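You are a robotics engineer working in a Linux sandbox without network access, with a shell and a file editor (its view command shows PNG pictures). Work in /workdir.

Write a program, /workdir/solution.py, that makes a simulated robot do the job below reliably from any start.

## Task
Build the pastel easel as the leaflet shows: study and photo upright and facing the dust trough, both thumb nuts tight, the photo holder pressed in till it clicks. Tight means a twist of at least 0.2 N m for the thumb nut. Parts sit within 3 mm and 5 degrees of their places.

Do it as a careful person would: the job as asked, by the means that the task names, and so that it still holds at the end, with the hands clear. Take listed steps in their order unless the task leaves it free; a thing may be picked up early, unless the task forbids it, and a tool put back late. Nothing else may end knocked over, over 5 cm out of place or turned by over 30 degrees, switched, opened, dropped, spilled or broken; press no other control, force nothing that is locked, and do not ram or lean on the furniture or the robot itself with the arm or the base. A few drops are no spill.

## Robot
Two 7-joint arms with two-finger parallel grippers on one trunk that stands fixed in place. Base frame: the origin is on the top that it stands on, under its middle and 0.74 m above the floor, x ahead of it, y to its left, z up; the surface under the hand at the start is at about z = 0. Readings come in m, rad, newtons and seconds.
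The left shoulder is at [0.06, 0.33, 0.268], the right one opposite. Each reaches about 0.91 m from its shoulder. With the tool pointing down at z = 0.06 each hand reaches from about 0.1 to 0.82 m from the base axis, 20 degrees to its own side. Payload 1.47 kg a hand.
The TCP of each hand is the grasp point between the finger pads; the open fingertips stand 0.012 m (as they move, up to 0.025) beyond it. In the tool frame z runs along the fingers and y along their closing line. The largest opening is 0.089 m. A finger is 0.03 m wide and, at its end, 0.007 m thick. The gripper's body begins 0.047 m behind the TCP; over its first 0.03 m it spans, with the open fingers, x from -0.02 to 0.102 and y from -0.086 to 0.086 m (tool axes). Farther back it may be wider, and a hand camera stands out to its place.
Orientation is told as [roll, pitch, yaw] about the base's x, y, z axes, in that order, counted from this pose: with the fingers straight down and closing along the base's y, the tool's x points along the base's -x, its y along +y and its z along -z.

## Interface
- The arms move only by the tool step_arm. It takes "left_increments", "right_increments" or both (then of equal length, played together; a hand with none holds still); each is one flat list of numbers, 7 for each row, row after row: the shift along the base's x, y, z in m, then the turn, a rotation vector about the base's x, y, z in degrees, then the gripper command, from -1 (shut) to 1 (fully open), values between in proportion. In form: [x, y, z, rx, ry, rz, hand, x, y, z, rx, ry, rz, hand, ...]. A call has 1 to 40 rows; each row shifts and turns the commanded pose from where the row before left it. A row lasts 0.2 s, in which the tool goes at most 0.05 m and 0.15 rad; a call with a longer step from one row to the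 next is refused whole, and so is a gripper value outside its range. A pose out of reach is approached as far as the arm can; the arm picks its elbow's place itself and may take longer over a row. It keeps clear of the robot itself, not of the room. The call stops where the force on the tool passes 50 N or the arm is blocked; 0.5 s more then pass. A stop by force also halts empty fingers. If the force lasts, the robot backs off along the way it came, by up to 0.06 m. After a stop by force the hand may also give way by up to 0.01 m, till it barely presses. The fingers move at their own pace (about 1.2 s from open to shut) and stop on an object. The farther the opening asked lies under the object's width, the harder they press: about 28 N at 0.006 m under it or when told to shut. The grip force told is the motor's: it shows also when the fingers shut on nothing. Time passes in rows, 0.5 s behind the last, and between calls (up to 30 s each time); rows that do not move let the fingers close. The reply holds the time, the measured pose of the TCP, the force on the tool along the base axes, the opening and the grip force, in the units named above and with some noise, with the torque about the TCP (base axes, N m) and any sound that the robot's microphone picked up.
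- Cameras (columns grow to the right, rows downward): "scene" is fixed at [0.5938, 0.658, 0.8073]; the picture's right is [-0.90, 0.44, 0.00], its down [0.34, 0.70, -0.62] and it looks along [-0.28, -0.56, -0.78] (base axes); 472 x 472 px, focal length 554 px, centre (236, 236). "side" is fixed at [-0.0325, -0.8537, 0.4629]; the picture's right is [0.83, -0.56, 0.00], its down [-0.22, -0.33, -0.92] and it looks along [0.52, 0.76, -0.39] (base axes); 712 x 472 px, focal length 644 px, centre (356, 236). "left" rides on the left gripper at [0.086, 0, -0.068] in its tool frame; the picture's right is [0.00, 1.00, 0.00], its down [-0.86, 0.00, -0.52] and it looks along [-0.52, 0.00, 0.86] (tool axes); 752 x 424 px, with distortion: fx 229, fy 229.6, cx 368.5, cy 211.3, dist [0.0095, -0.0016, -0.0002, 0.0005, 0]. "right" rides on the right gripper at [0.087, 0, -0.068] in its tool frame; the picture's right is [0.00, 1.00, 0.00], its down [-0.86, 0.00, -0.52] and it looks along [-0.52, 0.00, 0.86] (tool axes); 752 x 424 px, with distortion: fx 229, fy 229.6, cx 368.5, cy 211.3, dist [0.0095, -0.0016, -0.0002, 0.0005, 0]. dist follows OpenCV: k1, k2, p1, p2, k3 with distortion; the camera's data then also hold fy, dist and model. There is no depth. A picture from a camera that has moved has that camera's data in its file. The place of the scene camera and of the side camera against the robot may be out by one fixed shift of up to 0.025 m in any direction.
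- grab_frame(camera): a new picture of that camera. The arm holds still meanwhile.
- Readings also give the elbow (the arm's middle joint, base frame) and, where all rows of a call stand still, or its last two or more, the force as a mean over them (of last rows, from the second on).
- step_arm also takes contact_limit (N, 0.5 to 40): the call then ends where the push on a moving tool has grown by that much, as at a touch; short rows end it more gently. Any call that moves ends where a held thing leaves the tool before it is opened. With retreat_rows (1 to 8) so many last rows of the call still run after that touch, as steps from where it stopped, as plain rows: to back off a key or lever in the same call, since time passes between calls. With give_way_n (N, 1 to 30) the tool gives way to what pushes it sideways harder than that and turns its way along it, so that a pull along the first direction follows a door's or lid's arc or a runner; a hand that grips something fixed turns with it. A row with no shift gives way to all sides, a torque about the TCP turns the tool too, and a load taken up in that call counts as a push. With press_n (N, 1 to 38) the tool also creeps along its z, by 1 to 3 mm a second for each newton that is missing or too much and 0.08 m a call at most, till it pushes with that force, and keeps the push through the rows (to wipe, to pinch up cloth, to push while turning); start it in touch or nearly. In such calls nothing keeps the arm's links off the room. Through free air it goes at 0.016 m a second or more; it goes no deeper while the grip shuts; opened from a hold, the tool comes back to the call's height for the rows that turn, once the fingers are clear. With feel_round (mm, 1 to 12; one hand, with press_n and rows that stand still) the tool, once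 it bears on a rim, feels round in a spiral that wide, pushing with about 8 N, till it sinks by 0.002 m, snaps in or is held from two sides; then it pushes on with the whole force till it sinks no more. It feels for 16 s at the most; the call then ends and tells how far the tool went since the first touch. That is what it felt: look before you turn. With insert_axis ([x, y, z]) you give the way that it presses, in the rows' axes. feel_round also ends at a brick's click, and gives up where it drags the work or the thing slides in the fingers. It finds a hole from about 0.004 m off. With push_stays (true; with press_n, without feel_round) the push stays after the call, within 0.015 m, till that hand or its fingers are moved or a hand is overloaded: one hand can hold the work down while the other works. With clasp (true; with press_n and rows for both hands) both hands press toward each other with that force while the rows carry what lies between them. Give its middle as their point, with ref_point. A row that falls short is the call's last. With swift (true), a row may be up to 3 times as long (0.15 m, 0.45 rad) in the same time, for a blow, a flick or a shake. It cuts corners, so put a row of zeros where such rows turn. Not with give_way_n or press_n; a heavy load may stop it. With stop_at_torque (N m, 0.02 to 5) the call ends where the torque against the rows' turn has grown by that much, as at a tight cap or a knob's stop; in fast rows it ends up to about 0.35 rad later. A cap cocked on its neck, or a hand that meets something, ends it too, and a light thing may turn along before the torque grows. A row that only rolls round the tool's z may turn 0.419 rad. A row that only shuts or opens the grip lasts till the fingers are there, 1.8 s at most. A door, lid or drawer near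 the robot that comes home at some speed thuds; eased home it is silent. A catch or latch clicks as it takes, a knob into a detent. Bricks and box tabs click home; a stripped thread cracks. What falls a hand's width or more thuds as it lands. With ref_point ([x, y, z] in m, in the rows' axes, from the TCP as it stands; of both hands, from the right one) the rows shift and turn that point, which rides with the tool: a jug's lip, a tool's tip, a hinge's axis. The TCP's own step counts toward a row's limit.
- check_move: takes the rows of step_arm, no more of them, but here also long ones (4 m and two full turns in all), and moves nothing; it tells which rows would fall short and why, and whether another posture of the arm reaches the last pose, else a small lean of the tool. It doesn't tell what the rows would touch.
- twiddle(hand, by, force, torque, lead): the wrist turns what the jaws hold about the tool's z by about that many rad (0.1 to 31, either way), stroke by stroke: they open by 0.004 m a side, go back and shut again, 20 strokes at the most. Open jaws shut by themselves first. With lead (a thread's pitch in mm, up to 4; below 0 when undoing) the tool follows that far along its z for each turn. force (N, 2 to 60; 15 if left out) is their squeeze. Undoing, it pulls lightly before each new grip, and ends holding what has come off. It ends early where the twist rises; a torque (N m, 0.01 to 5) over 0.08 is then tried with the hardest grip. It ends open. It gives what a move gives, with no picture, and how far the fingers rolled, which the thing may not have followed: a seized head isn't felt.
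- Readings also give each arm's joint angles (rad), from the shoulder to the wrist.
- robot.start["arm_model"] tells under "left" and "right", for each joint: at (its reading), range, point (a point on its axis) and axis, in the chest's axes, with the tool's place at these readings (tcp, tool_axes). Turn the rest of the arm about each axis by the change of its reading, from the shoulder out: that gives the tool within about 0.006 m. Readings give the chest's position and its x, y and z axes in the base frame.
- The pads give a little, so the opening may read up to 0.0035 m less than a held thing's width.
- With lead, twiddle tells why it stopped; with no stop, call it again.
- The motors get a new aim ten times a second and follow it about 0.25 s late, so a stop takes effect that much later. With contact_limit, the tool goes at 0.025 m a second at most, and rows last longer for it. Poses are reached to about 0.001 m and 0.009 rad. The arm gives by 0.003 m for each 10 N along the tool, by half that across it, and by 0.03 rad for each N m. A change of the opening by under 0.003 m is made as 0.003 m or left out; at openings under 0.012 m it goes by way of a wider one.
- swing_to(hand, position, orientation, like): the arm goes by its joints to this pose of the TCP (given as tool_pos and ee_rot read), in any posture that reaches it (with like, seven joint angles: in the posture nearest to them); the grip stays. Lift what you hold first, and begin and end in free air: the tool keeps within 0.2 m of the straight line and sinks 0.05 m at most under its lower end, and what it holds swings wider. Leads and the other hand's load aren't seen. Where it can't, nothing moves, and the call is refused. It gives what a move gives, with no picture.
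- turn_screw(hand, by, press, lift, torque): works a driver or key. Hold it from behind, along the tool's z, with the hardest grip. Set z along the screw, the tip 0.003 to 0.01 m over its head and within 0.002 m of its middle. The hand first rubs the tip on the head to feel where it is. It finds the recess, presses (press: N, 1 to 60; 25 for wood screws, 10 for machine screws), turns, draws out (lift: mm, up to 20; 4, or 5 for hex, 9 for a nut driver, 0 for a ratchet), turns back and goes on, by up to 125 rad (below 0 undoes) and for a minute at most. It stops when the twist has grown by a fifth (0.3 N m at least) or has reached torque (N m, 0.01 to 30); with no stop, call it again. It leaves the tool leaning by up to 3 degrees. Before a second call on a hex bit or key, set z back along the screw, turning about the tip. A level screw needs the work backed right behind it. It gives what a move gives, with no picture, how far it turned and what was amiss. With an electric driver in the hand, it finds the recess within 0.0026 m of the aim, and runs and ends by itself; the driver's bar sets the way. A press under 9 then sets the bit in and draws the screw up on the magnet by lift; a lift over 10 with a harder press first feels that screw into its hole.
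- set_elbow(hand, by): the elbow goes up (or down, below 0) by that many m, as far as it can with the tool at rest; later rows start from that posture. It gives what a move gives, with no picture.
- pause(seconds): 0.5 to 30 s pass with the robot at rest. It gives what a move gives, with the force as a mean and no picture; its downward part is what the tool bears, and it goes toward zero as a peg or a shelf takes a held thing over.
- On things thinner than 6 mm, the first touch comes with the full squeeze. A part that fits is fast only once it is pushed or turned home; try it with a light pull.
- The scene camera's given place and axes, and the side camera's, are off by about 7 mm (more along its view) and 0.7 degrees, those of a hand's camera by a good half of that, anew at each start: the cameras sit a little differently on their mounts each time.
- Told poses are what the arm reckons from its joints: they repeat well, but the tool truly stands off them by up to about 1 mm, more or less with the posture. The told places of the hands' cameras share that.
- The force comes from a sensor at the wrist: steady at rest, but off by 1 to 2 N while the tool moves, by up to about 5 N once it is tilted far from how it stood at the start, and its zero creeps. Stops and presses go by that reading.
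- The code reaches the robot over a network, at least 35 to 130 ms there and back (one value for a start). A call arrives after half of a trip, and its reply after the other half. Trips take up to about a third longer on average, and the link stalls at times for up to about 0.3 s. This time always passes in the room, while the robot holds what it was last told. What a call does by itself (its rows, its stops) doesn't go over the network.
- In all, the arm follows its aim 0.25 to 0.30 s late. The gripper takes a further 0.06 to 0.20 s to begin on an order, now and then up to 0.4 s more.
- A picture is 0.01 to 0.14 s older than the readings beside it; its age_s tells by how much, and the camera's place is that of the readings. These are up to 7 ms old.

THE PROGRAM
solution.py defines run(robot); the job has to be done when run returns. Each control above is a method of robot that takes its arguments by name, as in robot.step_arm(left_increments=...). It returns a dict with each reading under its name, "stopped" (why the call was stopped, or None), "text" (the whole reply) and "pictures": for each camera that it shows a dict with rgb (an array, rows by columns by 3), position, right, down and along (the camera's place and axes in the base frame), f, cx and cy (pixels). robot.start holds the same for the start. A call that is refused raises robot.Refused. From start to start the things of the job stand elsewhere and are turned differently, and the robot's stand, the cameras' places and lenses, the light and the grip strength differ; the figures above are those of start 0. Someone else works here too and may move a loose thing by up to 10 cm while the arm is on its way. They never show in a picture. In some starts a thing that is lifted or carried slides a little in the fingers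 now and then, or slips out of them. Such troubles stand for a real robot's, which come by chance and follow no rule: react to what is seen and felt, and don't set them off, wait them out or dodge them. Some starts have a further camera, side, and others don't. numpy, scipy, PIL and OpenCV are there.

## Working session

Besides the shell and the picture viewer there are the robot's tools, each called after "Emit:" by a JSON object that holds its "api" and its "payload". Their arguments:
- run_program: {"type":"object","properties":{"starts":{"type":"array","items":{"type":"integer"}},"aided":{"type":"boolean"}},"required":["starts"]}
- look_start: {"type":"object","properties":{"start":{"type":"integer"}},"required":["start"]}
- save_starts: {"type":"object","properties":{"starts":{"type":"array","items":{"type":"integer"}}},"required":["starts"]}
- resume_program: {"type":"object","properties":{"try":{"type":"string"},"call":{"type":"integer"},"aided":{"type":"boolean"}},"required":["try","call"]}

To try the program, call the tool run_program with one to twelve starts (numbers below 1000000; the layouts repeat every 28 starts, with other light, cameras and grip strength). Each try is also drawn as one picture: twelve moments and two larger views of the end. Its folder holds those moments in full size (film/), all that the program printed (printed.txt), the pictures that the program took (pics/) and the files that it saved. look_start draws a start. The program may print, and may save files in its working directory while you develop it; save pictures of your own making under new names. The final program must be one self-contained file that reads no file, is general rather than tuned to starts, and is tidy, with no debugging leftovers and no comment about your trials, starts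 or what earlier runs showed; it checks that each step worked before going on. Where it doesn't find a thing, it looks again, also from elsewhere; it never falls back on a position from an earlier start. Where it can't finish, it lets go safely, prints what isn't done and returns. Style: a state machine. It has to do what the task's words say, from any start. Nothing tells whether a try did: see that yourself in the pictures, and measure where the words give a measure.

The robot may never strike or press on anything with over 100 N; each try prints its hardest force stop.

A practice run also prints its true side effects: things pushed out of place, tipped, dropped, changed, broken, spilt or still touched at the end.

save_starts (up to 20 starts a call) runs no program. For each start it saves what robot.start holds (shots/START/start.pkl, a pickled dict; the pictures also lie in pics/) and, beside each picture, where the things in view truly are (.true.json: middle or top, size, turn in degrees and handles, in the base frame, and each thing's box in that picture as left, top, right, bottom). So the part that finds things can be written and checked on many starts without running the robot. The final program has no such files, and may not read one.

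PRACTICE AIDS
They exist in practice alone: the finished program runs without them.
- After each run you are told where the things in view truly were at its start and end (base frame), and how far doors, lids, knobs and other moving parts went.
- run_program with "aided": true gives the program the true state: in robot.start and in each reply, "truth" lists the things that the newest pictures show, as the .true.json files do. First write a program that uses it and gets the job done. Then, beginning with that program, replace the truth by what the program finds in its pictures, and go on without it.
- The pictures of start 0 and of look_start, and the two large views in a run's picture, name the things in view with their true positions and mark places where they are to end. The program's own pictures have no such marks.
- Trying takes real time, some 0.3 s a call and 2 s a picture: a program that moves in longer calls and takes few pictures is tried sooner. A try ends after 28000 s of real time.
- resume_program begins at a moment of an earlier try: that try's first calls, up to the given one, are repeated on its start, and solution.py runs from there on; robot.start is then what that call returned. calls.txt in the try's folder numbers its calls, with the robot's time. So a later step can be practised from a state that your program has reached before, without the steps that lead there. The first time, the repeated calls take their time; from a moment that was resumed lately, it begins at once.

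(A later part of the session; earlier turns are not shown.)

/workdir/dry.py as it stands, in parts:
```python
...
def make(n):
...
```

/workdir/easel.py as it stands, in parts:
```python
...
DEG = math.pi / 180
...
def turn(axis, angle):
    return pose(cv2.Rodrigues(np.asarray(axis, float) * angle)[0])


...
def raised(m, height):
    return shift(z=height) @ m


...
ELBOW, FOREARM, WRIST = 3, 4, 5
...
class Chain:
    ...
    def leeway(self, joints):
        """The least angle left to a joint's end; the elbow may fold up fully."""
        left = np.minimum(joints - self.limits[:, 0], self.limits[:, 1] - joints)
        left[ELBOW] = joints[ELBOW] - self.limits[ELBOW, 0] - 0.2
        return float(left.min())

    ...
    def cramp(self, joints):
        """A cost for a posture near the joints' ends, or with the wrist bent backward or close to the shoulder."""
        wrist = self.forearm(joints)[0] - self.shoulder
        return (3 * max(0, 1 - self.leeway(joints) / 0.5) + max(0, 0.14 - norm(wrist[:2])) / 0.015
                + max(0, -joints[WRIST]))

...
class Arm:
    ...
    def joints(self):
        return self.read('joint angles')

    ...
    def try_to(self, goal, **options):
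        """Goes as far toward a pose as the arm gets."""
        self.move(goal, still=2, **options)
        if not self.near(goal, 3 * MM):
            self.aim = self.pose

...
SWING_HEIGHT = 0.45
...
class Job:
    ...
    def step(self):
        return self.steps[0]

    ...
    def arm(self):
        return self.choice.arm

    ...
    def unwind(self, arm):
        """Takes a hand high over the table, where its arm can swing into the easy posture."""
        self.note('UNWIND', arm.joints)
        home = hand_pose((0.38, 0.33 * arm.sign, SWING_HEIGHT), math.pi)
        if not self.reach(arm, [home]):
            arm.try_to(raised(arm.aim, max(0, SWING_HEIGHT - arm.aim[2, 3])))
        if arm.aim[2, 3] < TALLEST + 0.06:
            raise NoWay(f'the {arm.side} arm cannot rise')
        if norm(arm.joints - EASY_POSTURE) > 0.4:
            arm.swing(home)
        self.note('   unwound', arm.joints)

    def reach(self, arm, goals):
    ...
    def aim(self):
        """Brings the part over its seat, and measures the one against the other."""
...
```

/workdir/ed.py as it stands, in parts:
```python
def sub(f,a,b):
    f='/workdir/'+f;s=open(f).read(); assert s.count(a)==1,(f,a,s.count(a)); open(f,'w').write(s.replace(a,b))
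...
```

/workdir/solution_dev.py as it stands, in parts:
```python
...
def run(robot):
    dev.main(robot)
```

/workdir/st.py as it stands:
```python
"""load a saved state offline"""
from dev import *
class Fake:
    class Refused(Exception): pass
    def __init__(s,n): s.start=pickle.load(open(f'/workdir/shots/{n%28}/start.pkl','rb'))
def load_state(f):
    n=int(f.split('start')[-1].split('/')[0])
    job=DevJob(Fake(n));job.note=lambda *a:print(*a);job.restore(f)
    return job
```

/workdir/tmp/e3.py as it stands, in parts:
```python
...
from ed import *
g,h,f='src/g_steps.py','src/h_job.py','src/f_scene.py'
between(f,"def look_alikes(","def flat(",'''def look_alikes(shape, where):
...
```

```bash
cd /workdir && grep "^23" tmp/d1.txt | cut -c250-400; cat > t_d20.py <<'E'
from dry import *
job=make(23)
def enter(st):
    if job.steps and job.step.part in('holder','photo') and job.active and len(job.setbacks)<2:
        a=job.active;print(st.name,job.step.part,a.side,a.joints.round(2),round(a.chain.leeway(a.joints),2),a.aim[:3,3].round(3),a.aim[:3,2].round(2))
job.enter=enter
job.run(State.PLAN);print(job.out[-1])
E
python t_d20.py | tail -16; grep -h "plan holder" runs/027_start51/log.txt runs/021_start23/log.txt
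```

```text
se] [photo UNWIND] [photo PLAN the right arm cannot ri FAILED photo rows 1888 12s
APPROACH holder right [-0.11 -0.26  0.11  3.09 -1.01 -0.3   0.6 ] 1.36 [ 0.356 -0.214  0.081] [ 0.45  0.22 -0.87]
GRASP holder right [-0.12 -0.27  0.12  3.09 -1.01 -0.3   0.6 ] 1.36 [ 0.356 -0.214  0.081] [ 0.45  0.22 -0.87]
AIM holder right [-0.51 -0.17  0.62  3.13 -0.65 -0.44  0.34] 1.22 [ 0.356 -0.214  0.061] [ 0.45  0.22 -0.87]
GAUGE holder right [-0.69 -1.25  1.49  1.79 -2.78 -0.9   1.09] 0.27 [0.295 0.06  0.239] [ 0.86 -0.11 -0.5 ]
AIM holder right [-0.71 -1.25  1.49  1.76 -2.78 -0.92  1.09] 0.28 [0.295 0.067 0.239] [ 0.86 -0.11 -0.5 ]
INSERT holder right [-0.69 -1.25  1.49  1.79 -2.78 -0.9   1.09] 0.27 [0.295 0.06  0.239] [ 0.86 -0.11 -0.5 ]
RELEASE holder right [-0.68 -1.27  1.51  1.81 -2.76 -0.88  1.11] 0.29 [0.295 0.06  0.222] [ 0.86 -0.11 -0.5 ]
PRESS holder right [-0.66 -1.19  1.42  1.73 -2.83 -1.    1.06] 0.23 [0.277 0.062 0.286] [ 0.86 -0.11 -0.5 ]
CHECK holder right [-1.54 -0.76  1.94  1.3  -2.44 -1.53  0.61] 0.13 [0.317 0.057 0.264] [ 0.  0. -1.]
PLAN photo right [-1.9  -0.66  2.49  0.95 -2.76 -1.63 -1.6 ] 0.03 [0.337 0.055 0.32 ] [ 0.  0. -1.]
APPROACH photo right [-2.12 -0.61  2.98  0.93 -3.05 -1.6  -1.43] 0.0 [0.337 0.055 0.32 ] [ 0.  0. -1.]
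RECOVER photo right [-2.12 -0.61  2.98  0.93 -3.05 -1.6  -1.43] 0.0 [0.337 0.055 0.32 ] [ 0.  0. -1.]
SEARCH photo right [-2.12 -0.61  2.98  0.93 -3.05 -1.6  -1.43] 0.0 [0.337 0.055 0.32 ] [ 0.  0. -1.]
PLAN photo right [-2.12 -0.61  2.98  0.93 -3.05 -1.6  -1.43] 0.0 [0.337 0.055 0.32 ] [ 0.  0. -1.]
APPROACH photo right [-2.12 -0.61  2.98  0.93 -3.05 -1.6  -1.43] 0.0 [0.337 0.055 0.32 ] [ 0.  0. -1.]
FAILED photo
[876] plan holder 0.14 left 35 2
[908] plan holder 1.54 left 3 1
[876] plan holder 0.2 left 0 0
[919] plan holder 1.89 right 3 1
[965] plan holder 3.26 right 2 1
[997] plan holder 2.05 right 1 0
[1040] plan holder 3.5 right 2 1
[1069] plan holder 3.42 right 2 1
[1099] plan holder 3.86 right 2 1
[1126] plan holder 3.5 right 2 1
[1157] plan holder 3.58 right 2 0
[1183] plan holder 3.19 right 2 1
```

```bash
cd /workdir && grep -l "cannot rise" runs/02*/log.txt; grep -n "TALLEST" src/*.py | head -3; python - <<'E'
from ed import *
f='src/h_job.py'
sub(f,'''        if not self.reach(arm, [home]):
            arm.try_to(raised(arm.aim, max(0, SWING_HEIGHT - arm.aim[2, 3])))
''','''        top = raised(arm.aim, max(0, SWING_HEIGHT - arm.aim[2, 3]))
        leaning = [top @ turn(axis, angle * DEG) for angle in (0, 25, -25, 50, -50) for axis in (X, Y)]
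        if not self.reach(arm, [home]) and not self.reach(arm, leaning[1:]):
            arm.try_to(top)
''')
sub('src/e_arm.py',"+ max(0, -joints[WRIST]))","+ 1.5 * max(0, -joints[WRIST]))")
E
python build.py; timeout 500 python dry.py 23 8 12 17 5 | sed -E 's/T[lr]{2}[0-9.]+\/[0-9.]+ //g'| cut -c1-250; sed -i 's/1.5 \* max(0, -joints/max(0, -joints/' easel.py;  timeout 500 python dry.py 23 | sed -E 's/T[lr]{2}[0-9.]+\/[0-9.]+ //g'| cut -c1-250; python build.py; cat mc.py
```

```text
src/d_find.py:6:TALLEST = 0.28
src/d_find.py:153:    heights = np.arange(0, TALLEST, 0.02)[:, None, None]
src/d_find.py:162:    solid = ~through.any(-1) & np.where(heights < TALLEST / 2, minimum_filter(bare, 5) < 0.8, bare < 0.6)
23 [holder UNWIND] swing holder>:0.1l0 holder:1.1r1 [holder UNWIND] swing trough:2.6r12 DONE DONE rows 2900 13s
8 holder:4.2l1 [holder BANNED] [holder UNWIND] holder:4.5l2 [holder BANNED] holder:4.4l1 photo:4.3l0 [photo UNWIND] swing [trough UNWIND] trough:8.1r4 [stick UNWIND] stick:9.4r0 DONE DONE rows 2957 9s
12 holder:5.0r1 trough:2.8r1 DONE DONE rows 2871 7s
17 nut1:2.2l0 [holder UNWIND] swing holder>:0.3l105 holder:2.5r3 [holder BANNED] holder:4.5l3 trough:4.6r12 DONE DONE rows 3030 15s
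5 nut2:2.1l4 holder:2.0l3 [holder BANNED] holder:4.3r3 [holder UNWIND] swing trough:2.7r13 DONE DONE rows 3047 7s
23 [holder UNWIND] swing holder>:0.1l0 holder:2.8r3 [holder BANNED] holder:2.9r3 [photo UNWIND] [photo UNWIND] [photo APPROACH the right arm cannot rise] [photo UNWIND] [photo UNWIND] [photo APPROACH the right arm cannot rise] [photo UNWIND] [photo P
"""mc.py seed count: dry run of the holder step for randomly moved holders"""
from dry import *
def case(seed):
    rng=np.random.default_rng(seed);n=int(rng.choice([k for k in range(28) if os.path.exists(f'tmp/surv{k}.pkl')]));job=make(n);skip_to(job,'holder');job.steps[:]=job.steps[:1];w=job.where['holder']
    for _ in range(200):
        d=rng.uniform(.04,.1);a=rng.uniform(0,6.3);m=shift(*w[:3,3]);p=shift(d*np.cos(a),d*np.sin(a))@m@turn(Z,rng.uniform(-.6,.6))@inv(m)@w
        pts=apply(p,HOLDER.coarse)
        if min(distance_between(HOLDER,p,*s,0.02) for s in job.scene.solids(['holder']))>0.005 and job.scene.clutter[cells(pts)].max()==0 and norm(p[:2,3]-(0.06,0.33))>0.16 and norm(p[:2,3])>.16 and p[0,3]>.12: break
    job.where['holder']=p
    frame=job.where['base']@at(0,15,320);job.send_either([job.aloft(frame@at(0,0,0,yaw)@DOWN) for yaw in(90,50,130)]);job.out=[]
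    return n,job
if __name__=='__main__':
  for seed in range(int(sys.argv[1]),int(sys.argv[2])):
    n,job=case(seed);p=job.where['holder'];t0=time.time();job.run(State.PLAN)
    print(seed,n,p[:2,3].round(2),' '.join(job.out).replace('holder','')[:150],job.out[-1][:6],f'{time.time()-t0:.0f}s',flush=True)
```

```bash
cd /workdir && ls && wc -l src/*.py final.py && cat solution.py
```

```text
__pycache__
build.py
checkstat.py
dev.py
devlib.py
dims.py
dry.py
dv.py
easel.py
ed.py
feelstat.py
final.py
heldset.py
heldstat.py
lg
mc.py
pics
plantest.py
runs
shots
showfit.py
slides.py
solution.py
solution_dev.py
src
src_bak1
st.py
start0
supstat.py
sv.py
t1.py
t2.py
t3.py
t4.py
t_appr.py
t_cal.py
t_cal2.py
t_cal3.py
t_close.py
t_clut.py
t_d20.py
t_drift.py
t_easel.py
t_find.py
t_fing.py
t_groove.py
t_held.py
t_hold.py
t_ortho.py
t_plan52.py
t_post.py
t_post2.py
t_prop.py
t_rel.py
t_sq.py
t_sq2.py
t_surv.py
t_tilt.py
t_z.py
tmp
vis.py
why.py
why2.py
x_drop.py
x_park.py
x_press.py
   230 src/a_geom.py
    69 src/b_parts.py
   243 src/c_fit.py
   166 src/d_find.py
   243 src/e_arm.py
   235 src/f_scene.py
   159 src/g_steps.py
   738 src/h_job.py
  2057 final.py
  4140 total
import sys; sys.path.insert(0,'/workdir')
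import dev
def run(robot):
    dev.main(robot)
```

```bash
cd /workdir && python build.py && wc -c final.py && sed -n 1,330p final.py
```

```text
101020 final.py
import contextlib
import dataclasses
import enum
import functools
import itertools
import math
import re

import cv2
import numpy as np
from scipy.ndimage import distance_transform_edt, maximum_filter, minimum_filter
from scipy.spatial.transform import Rotation

MM = 0.001
DEG = math.pi / 180
X, Y, Z = np.eye(3)


# ---------------------------------------------------------------- poses (4 x 4 matrices)

def pose(rot=None, pos=(0, 0, 0)):
    m = np.eye(4)
    if rot is not None:
        m[:3, :3] = rot
    m[:3, 3] = pos
    return m


def shift(x=0.0, y=0.0, z=0.0):
    return pose(None, (x, y, z))


def turn(axis, angle):
    return pose(cv2.Rodrigues(np.asarray(axis, float) * angle)[0])


def at(x, y, z, yaw=0):
    """An upright pose from mm and degrees."""
    return shift(x * MM, y * MM, z * MM) @ turn(Z, yaw * DEG)


def twist(d):
    """The pose made of the shift d[:3] and the rotation vector d[3:]."""
    return pose(cv2.Rodrigues(np.asarray(d[3:], float))[0], d[:3])


def inv(m):
    return pose(m[:3, :3].T, -m[:3, :3].T @ m[:3, 3])


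def rigid(m):
    """The pose without the rounding errors that build up in its axes."""
    return pose(Rotation.from_matrix(m[:3, :3]).as_matrix(), m[:3, 3])


def apply(m, points):
    return np.asarray(points, float) @ m[:3, :3].T + m[:3, 3]


def rotvec(rot):
    return Rotation.from_matrix(rot[:3, :3]).as_rotvec()


def norm(v):
    return float(np.linalg.norm(v))


def unit(v):
    return v / np.maximum(np.linalg.norm(v, axis=-1, keepdims=True), 1e-12)


def wrap(angle):
    return (angle + math.pi) % (2 * math.pi) - math.pi


def heading(m):
    """The direction of a pose's x axis on the table."""
    return math.atan2(m[1, 0], m[0, 0])


def level(m):
    """The pose set upright at the same place and heading."""
    return shift(*m[:3, 3]) @ turn(Z, heading(m))


def raised(m, height):
    return shift(z=height) @ m


def apart(a, b):
    """Distance and angle between two poses."""
    return norm(a[:3, 3] - b[:3, 3]), norm(rotvec(a[:3, :3] @ b[:3, :3].T))


def between(a, b, t):
    """The pose at the fraction t of the straight way from a to b."""
    rot = turn(rotvec(b[:3, :3] @ a[:3, :3].T), t)[:3, :3] @ a[:3, :3]
    return pose(rot, a[:3, 3] + t * (b[:3, 3] - a[:3, 3]))


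# ---------------------------------------------------------------- shapes

def block(x, y, z):
    """A box from three extents in mm; a single number is a width about zero."""
    return np.array([(-e / 2, e / 2) if np.isscalar(e) else e for e in (x, y, z)], float).T * MM


def inside(points, boxes):
    hit = np.zeros(points.shape[:-1], bool)
    for lo, hi in boxes:
        hit |= ((points > lo) & (points < hi)).all(-1)
    return hit


def wire(box, step):
    """Points along the twelve edges of a box."""
    lines = []
    for k in range(3):
        axes = [box[:, 0], box[:, 1], box[:, 2]]
        axes[k] = np.linspace(*box[:, k], 2 + int((box[1, k] - box[0, k]) / step))
        lines.append(np.stack(np.meshgrid(*axes), -1).reshape(-1, 3))
    return np.unique(np.concatenate(lines), axis=0)


def grid(box, step):
    """Points all through a box."""
    return np.stack(np.meshgrid(*(np.linspace(a, b, 2 + int((b - a) / step)) for a, b in box.T)), -1).reshape(-1, 3)


class Shape:
    """A rigid thing made of blocks, less holes, plus rods (axis, from, to, radius in mm) on its own axes."""

    def __init__(self, blocks=(), holes=(), rods=(), seen=True):
        self.blocks, self.holes = list(blocks), list(holes)
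        self.rods = [(axis, a * MM, b * MM, r * MM) for axis, a, b, r in rods]
        self.hull = list(self.blocks)
        for axis, a, b, r in self.rods:
            box = np.array([[-r] * 3, [r] * 3])
            box[:, axis] = a, b
            self.hull.append(box)
        self.lo = np.min([b[0] for b in self.hull], 0)
        self.hi = np.max([b[1] for b in self.hull], 0)
        self.middle = (self.lo + self.hi) / 2
        self.radius = norm(self.hi - self.middle)
        self.wire = np.concatenate([wire(box, 4 * MM) for box in self.hull])
        self.coarse = np.concatenate([wire(box, 20 * MM) for box in self.hull])
        self.bulk = np.concatenate([grid(box, 15 * MM) for box in self.hull])
        rows = []
        if seen:
            rows += [row for box in self.blocks for row in self._box_edges(box, False)]
            rows += [row for box in self.holes for row in self._box_edges(box, True)]
            rows += [row for rod in self.rods for row in self._rims(*rod)]
        self.edges = np.array(rows).reshape(-1, 5, 3)

    def _box_edges(self, box, is_hole):
        """Samples of the box's edges that are ridges of the whole solid, each as: point, tangent,
        the ways across the two faces that meet there, and the way to the darker side (or zero)."""
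        size = box[1] - box[0]
        for k, (i, j) in enumerate(((1, 2), (0, 2), (0, 1))):
            count = int(np.clip(size[k] / (2.0 * MM), 1, 6 + size[k] / (9 * MM)))
            ei, ej = np.eye(3)[i], np.eye(3)[j]
            for si, sj, t in itertools.product((0, 1), (0, 1), range(count)):
                p = np.empty(3)
                p[i], p[j] = box[si, i], box[sj, j]
                p[k] = box[0, k] + size[k] * (t + 0.9) / (count + 0.8)
                corners = np.array([a * ei + b * ej for a in (-1, 1) for b in (-1, 1)])
                probes = p + 0.05 * MM * corners
                solid = inside(probes, self.blocks) & ~inside(probes, self.holes)
                if solid.sum() == 1:
                    way = corners[solid][0]
                    dark = np.zeros(3)
                    if is_hole:
                        dark = (1 - 2 * si) * ei * (way[i] != 1 - 2 * si) + (1 - 2 * sj) * ej * (way[j] != 1 - 2 * sj)
                    yield p, np.eye(3)[k], ei * way[i] * size[i], ej * way[j] * size[j], dark

    def _rims(self, axis, a, b, r):
        e, u, v = np.roll(np.eye(3), -axis, 0)
        count = int(np.clip(r / (0.35 * MM), 8, 32))
        for (end, other), angle in itertools.product(((a, b), (b, a)), np.arange(count) * 2 * math.pi / count):
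            out = u * math.cos(angle) + v * math.sin(angle)
            p = e * end + out * r
            if not self.holds(p + 0.05 * MM * (out + e * np.sign(end - other))):
                yield p, np.cross(e, out), -2 * r * out, e * (other - end), np.zeros(3)

    def holds(self, p):
        in_rod = any(a < p[axis] < b and norm(np.delete(p, axis)) < r for axis, a, b, r in self.rods)
        return in_rod or bool(inside(p, self.blocks))

    def outline(self, eye):
        """The edge samples, and the sides of the rods as seen from eye (own frame)."""
        rows = [self.edges]
        for axis, a, b, r in self.rods:
            e = np.eye(3)[axis]
            toward = eye * (1 - e)
            c = min(r / max(norm(toward), 1e-6), 1.0)
            count = int(np.clip((b - a) / (2.0 * MM), 1, 6 + (b - a) / (9 * MM)))
            for side in (-1, 1):
                out = unit(toward) * c + side * np.cross(e, unit(toward)) * math.sqrt(1 - c * c)
                row = np.zeros((count, 5, 3))
                row[:, 0] = out * r + e * (a + (b - a) * (np.arange(count)[:, None] + 0.9) / (count + 0.8))
                row[:, 1] = e
                rows.append(row)
        return np.concatenate(rows)

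    def hides(self, points, eye, grow):
        """Which points (own frame) the shape, grown by so much, hides from eye."""
        ray = eye - points
        ray = np.where(np.abs(ray) < 1e-9, 1e-9, ray)
        hidden = np.zeros(len(points), bool)
        for lo, hi in self.blocks:
            t0, t1 = (lo - grow - points) / ray, (hi + grow - points) / ray
            near, far = np.minimum(t0, t1).max(1), np.maximum(t0, t1).min(1)
            hidden |= (far > np.maximum(near, 0)) & (near < 1)
        for axis, a, b, r in self.rods:
            p, d = np.delete(points, axis, 1), np.delete(ray, axis, 1)
            dd, pd = (d * d).sum(1), (p * d).sum(1)
            root = np.sqrt(np.maximum(pd * pd - dd * ((p * p).sum(1) - (r + grow) ** 2), 0))
            t0, t1 = (a - grow - points[:, axis]) / ray[:, axis], (b + grow - points[:, axis]) / ray[:, axis]
            near = np.maximum((-pd - root) / dd, np.minimum(t0, t1))
            far = np.minimum((-pd + root) / dd, np.maximum(t0, t1))
            hidden |= (far > np.maximum(near, 0)) & (near < 1)
        return hidden

    def distance(self, points):
        """Distance of points (own frame) from the shape's hull; below zero inside."""
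        best = np.full(len(points), np.inf)
        for lo, hi in self.hull:
            d = np.maximum(lo - points, points - hi)
            best = np.minimum(best, np.linalg.norm(np.maximum(d, 0), axis=1) + np.minimum(d.max(1), 0))
        return best


# ---------------------------------------------------------------- the kit (mm; z up from each thing's foot)

def span(middle, width):
    return middle - width / 2, middle + width / 2


BASE_TOP, REST_TOP, STAND_TOP = 30, 12, 26
POST_X, FRAME_Y, FORK_X, FORK_Y, TROUGH_Y = 102, 35, 125, -55, -8
POST_FOOT, POST_TOP, STUD_TOP, RAIL_TOP, NUT_TRAVEL = 10, 179, 206, 193, 7

BASE = Shape([block(300, 160, (0, BASE_TOP))],
             [block(span(s * POST_X, 17), span(FRAME_Y, 19), (6, BASE_TOP)) for s in (-1, 1)]
             + [block(span(s * FORK_X, 11), span(FORK_Y, 19), (6, BASE_TOP)) for s in (-1, 1)]
             + [block(172, span(TROUGH_Y, 34), (25, BASE_TOP))])
POST = Shape([block(26, 28, (20, 169)), block(16, 18, (0, 20))], [block((6, 13), 6.2, (20, 169))], [(2, 169, 196, 2.9)])
LEDGE = Shape([block(177, 22, (0, 28)), block(190, 5, (0, 28))])
STUDY = Shape([block(190, 4.7, (0, 120))])
RAIL = Shape([block(244, 28, (0, 14))],
             [block(span(s * POST_X, 7.4), 7.4, (0, 14)) for s in (-1, 1)] + [block(10, 10, (0, 14))])
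NUT = Shape(rods=[(2, 4.4, 14, 12.85), (2, 0, 4.4, 7)])
HOLDER = Shape([block(32, 16, (11, 33)), block(9, 9, (0, 11))], [block(32, 2.8, (18, 33))])
PHOTO = Shape([block(87, 2.2, (0, 60))])
TROUGH = Shape([block(170, 32, (0, 22))])
FORK = Shape([block(16, 26, (16, 72)), block(10, 18, (0, 16))], [block(16, 14, (61, 72))])
STICK = Shape(rods=[(0, -140, 140, 6)])
STAND = Shape([block(214, 180, (0, STAND_TOP))], [block(span(60, 11), span(-17.5, 11), (10, STAND_TOP))])
REST = Shape([block(210, span(s * 55, 18), (0, REST_TOP)) for s in (-1, 1)])

ARM_ERROR = 0.4 * MM
EDGE_ERROR = 0.8
LEAST_SUPPORT = 0.38
CLEAR_SUPPORT = {BASE: 0.42, STUDY: 0.3, NUT: 0.35, PHOTO: 0.4, FORK: 0.45}
DOWN = pose(np.diag([-1.0, 1.0, -1.0]))
FULL_GAP = 0.0888
FINGER_HALF = 15.5


def fingertip(gap):
    """How far the fingertips stand beyond the TCP at an opening."""
    return -0.0301 + math.sqrt(0.055 ** 2 - (min(gap, FULL_GAP) / 2 - 0.0088) ** 2)


def both_sides(x, y, z):
    return [block(x, y, z), block(x, (-y[1], -y[0]), z)]


@functools.lru_cache(maxsize=None)
def finger_shape(gap_mm):
    """What the hand hides from its own camera (tool frame)."""
    g, tip = gap_mm / 2, fingertip(gap_mm * MM) / MM
    return Shape(both_sides(34, (g - 0.5, g + 10), (tip - 62, tip + 1.5))
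                 + both_sides(30, (g + 2, g + 20), (tip - 62, tip - 22))
                 + both_sides(44, (g - 1, g + 44), (-100, tip - 48)) + [block(50, 120, (-100, -44))], seen=False)


@functools.lru_cache(maxsize=None)
def hand_shape(gap_mm):
    """The room that the hand takes (tool frame): fingers, knuckles, body, wrist, and what is mounted on it."""
    g, tip = gap_mm / 2, fingertip(gap_mm * MM) / MM
    knuckle_y, knuckle_z = np.interp(gap_mm, (0, 31, 89), (53, 67, 87)), np.interp(gap_mm, (0, 31, 89), (-38, -42, -66))
    return Shape(both_sides(31, (g, g + 7), (tip - 12, tip)) + both_sides(31, (g, g + 14), (tip - 30, tip - 12))
                 + both_sides(31, (g, g + 22), (-50, tip - 30))
                 + both_sides(18, (g, (g + 22 + knuckle_y) / 2), (-80, tip - 40))
                 + both_sides(18, (g, knuckle_y), (knuckle_z - 20, knuckle_z + 10))
                 + [block((-24, 30), 106, (-85, -45)), block(72, 104, (-150, -85)), block(76, 110, (-182, -150)),
                    block(84, 84, (-290, -182)), block((-58, -30), 36, (-119, -80)),
                    block((72, 107), 30, (-96, -58)), block((35, 85), 12, (-126, -84))], seen=False)


# ---------------------------------------------------------------- seeing: fitting shapes to pictures

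def grain(rgb):
    """For each pixel: how clearly an edge runs through it, as a vector at twice the angle of its normal."""
    light = rgb.mean(-1, keepdims=True)
    layers = np.concatenate([light, rgb - light], -1)
    gx, gy = (cv2.Sobel(layers, cv2.CV_32F, *order) / 8 / (light + 15) for order in ((1, 0), (0, 1)))
    xx, xy, yy = (np.einsum('ijk,ijk->ij', a, b) for a, b in ((gx, gx), (gx, gy), (gy, gy)))
    return cv2.GaussianBlur(np.stack([xx - yy, 2 * xy], -1) / (xx + yy + 0.025 ** 2)[..., None], (0, 0), 1.0)


class View:
    """A picture from a hand's camera, with the tool's pose and the camera's supposed pose on the tool."""

    def __init__(self, picture, tool, gap, eye, mount):
        self.rgb = np.asarray(picture['rgb'], np.float32)
        self.soft = cv2.GaussianBlur(self.rgb, (0, 0), 0.6)
        self.focal = np.array([picture['f'], picture.get('fy', picture['f'])], float)
        self.centre = np.array([picture['cx'], picture['cy']], float)
        self.dist = np.array(picture.get('dist', np.zeros(5)), float)
        self.tool, self.gap, self.told, self.mount = tool, gap, tool @ eye, mount

    @property
    def camera(self):
        return self.told @ twist(self.mount.offset)

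    def grain(self):
        return grain(self.soft)
```

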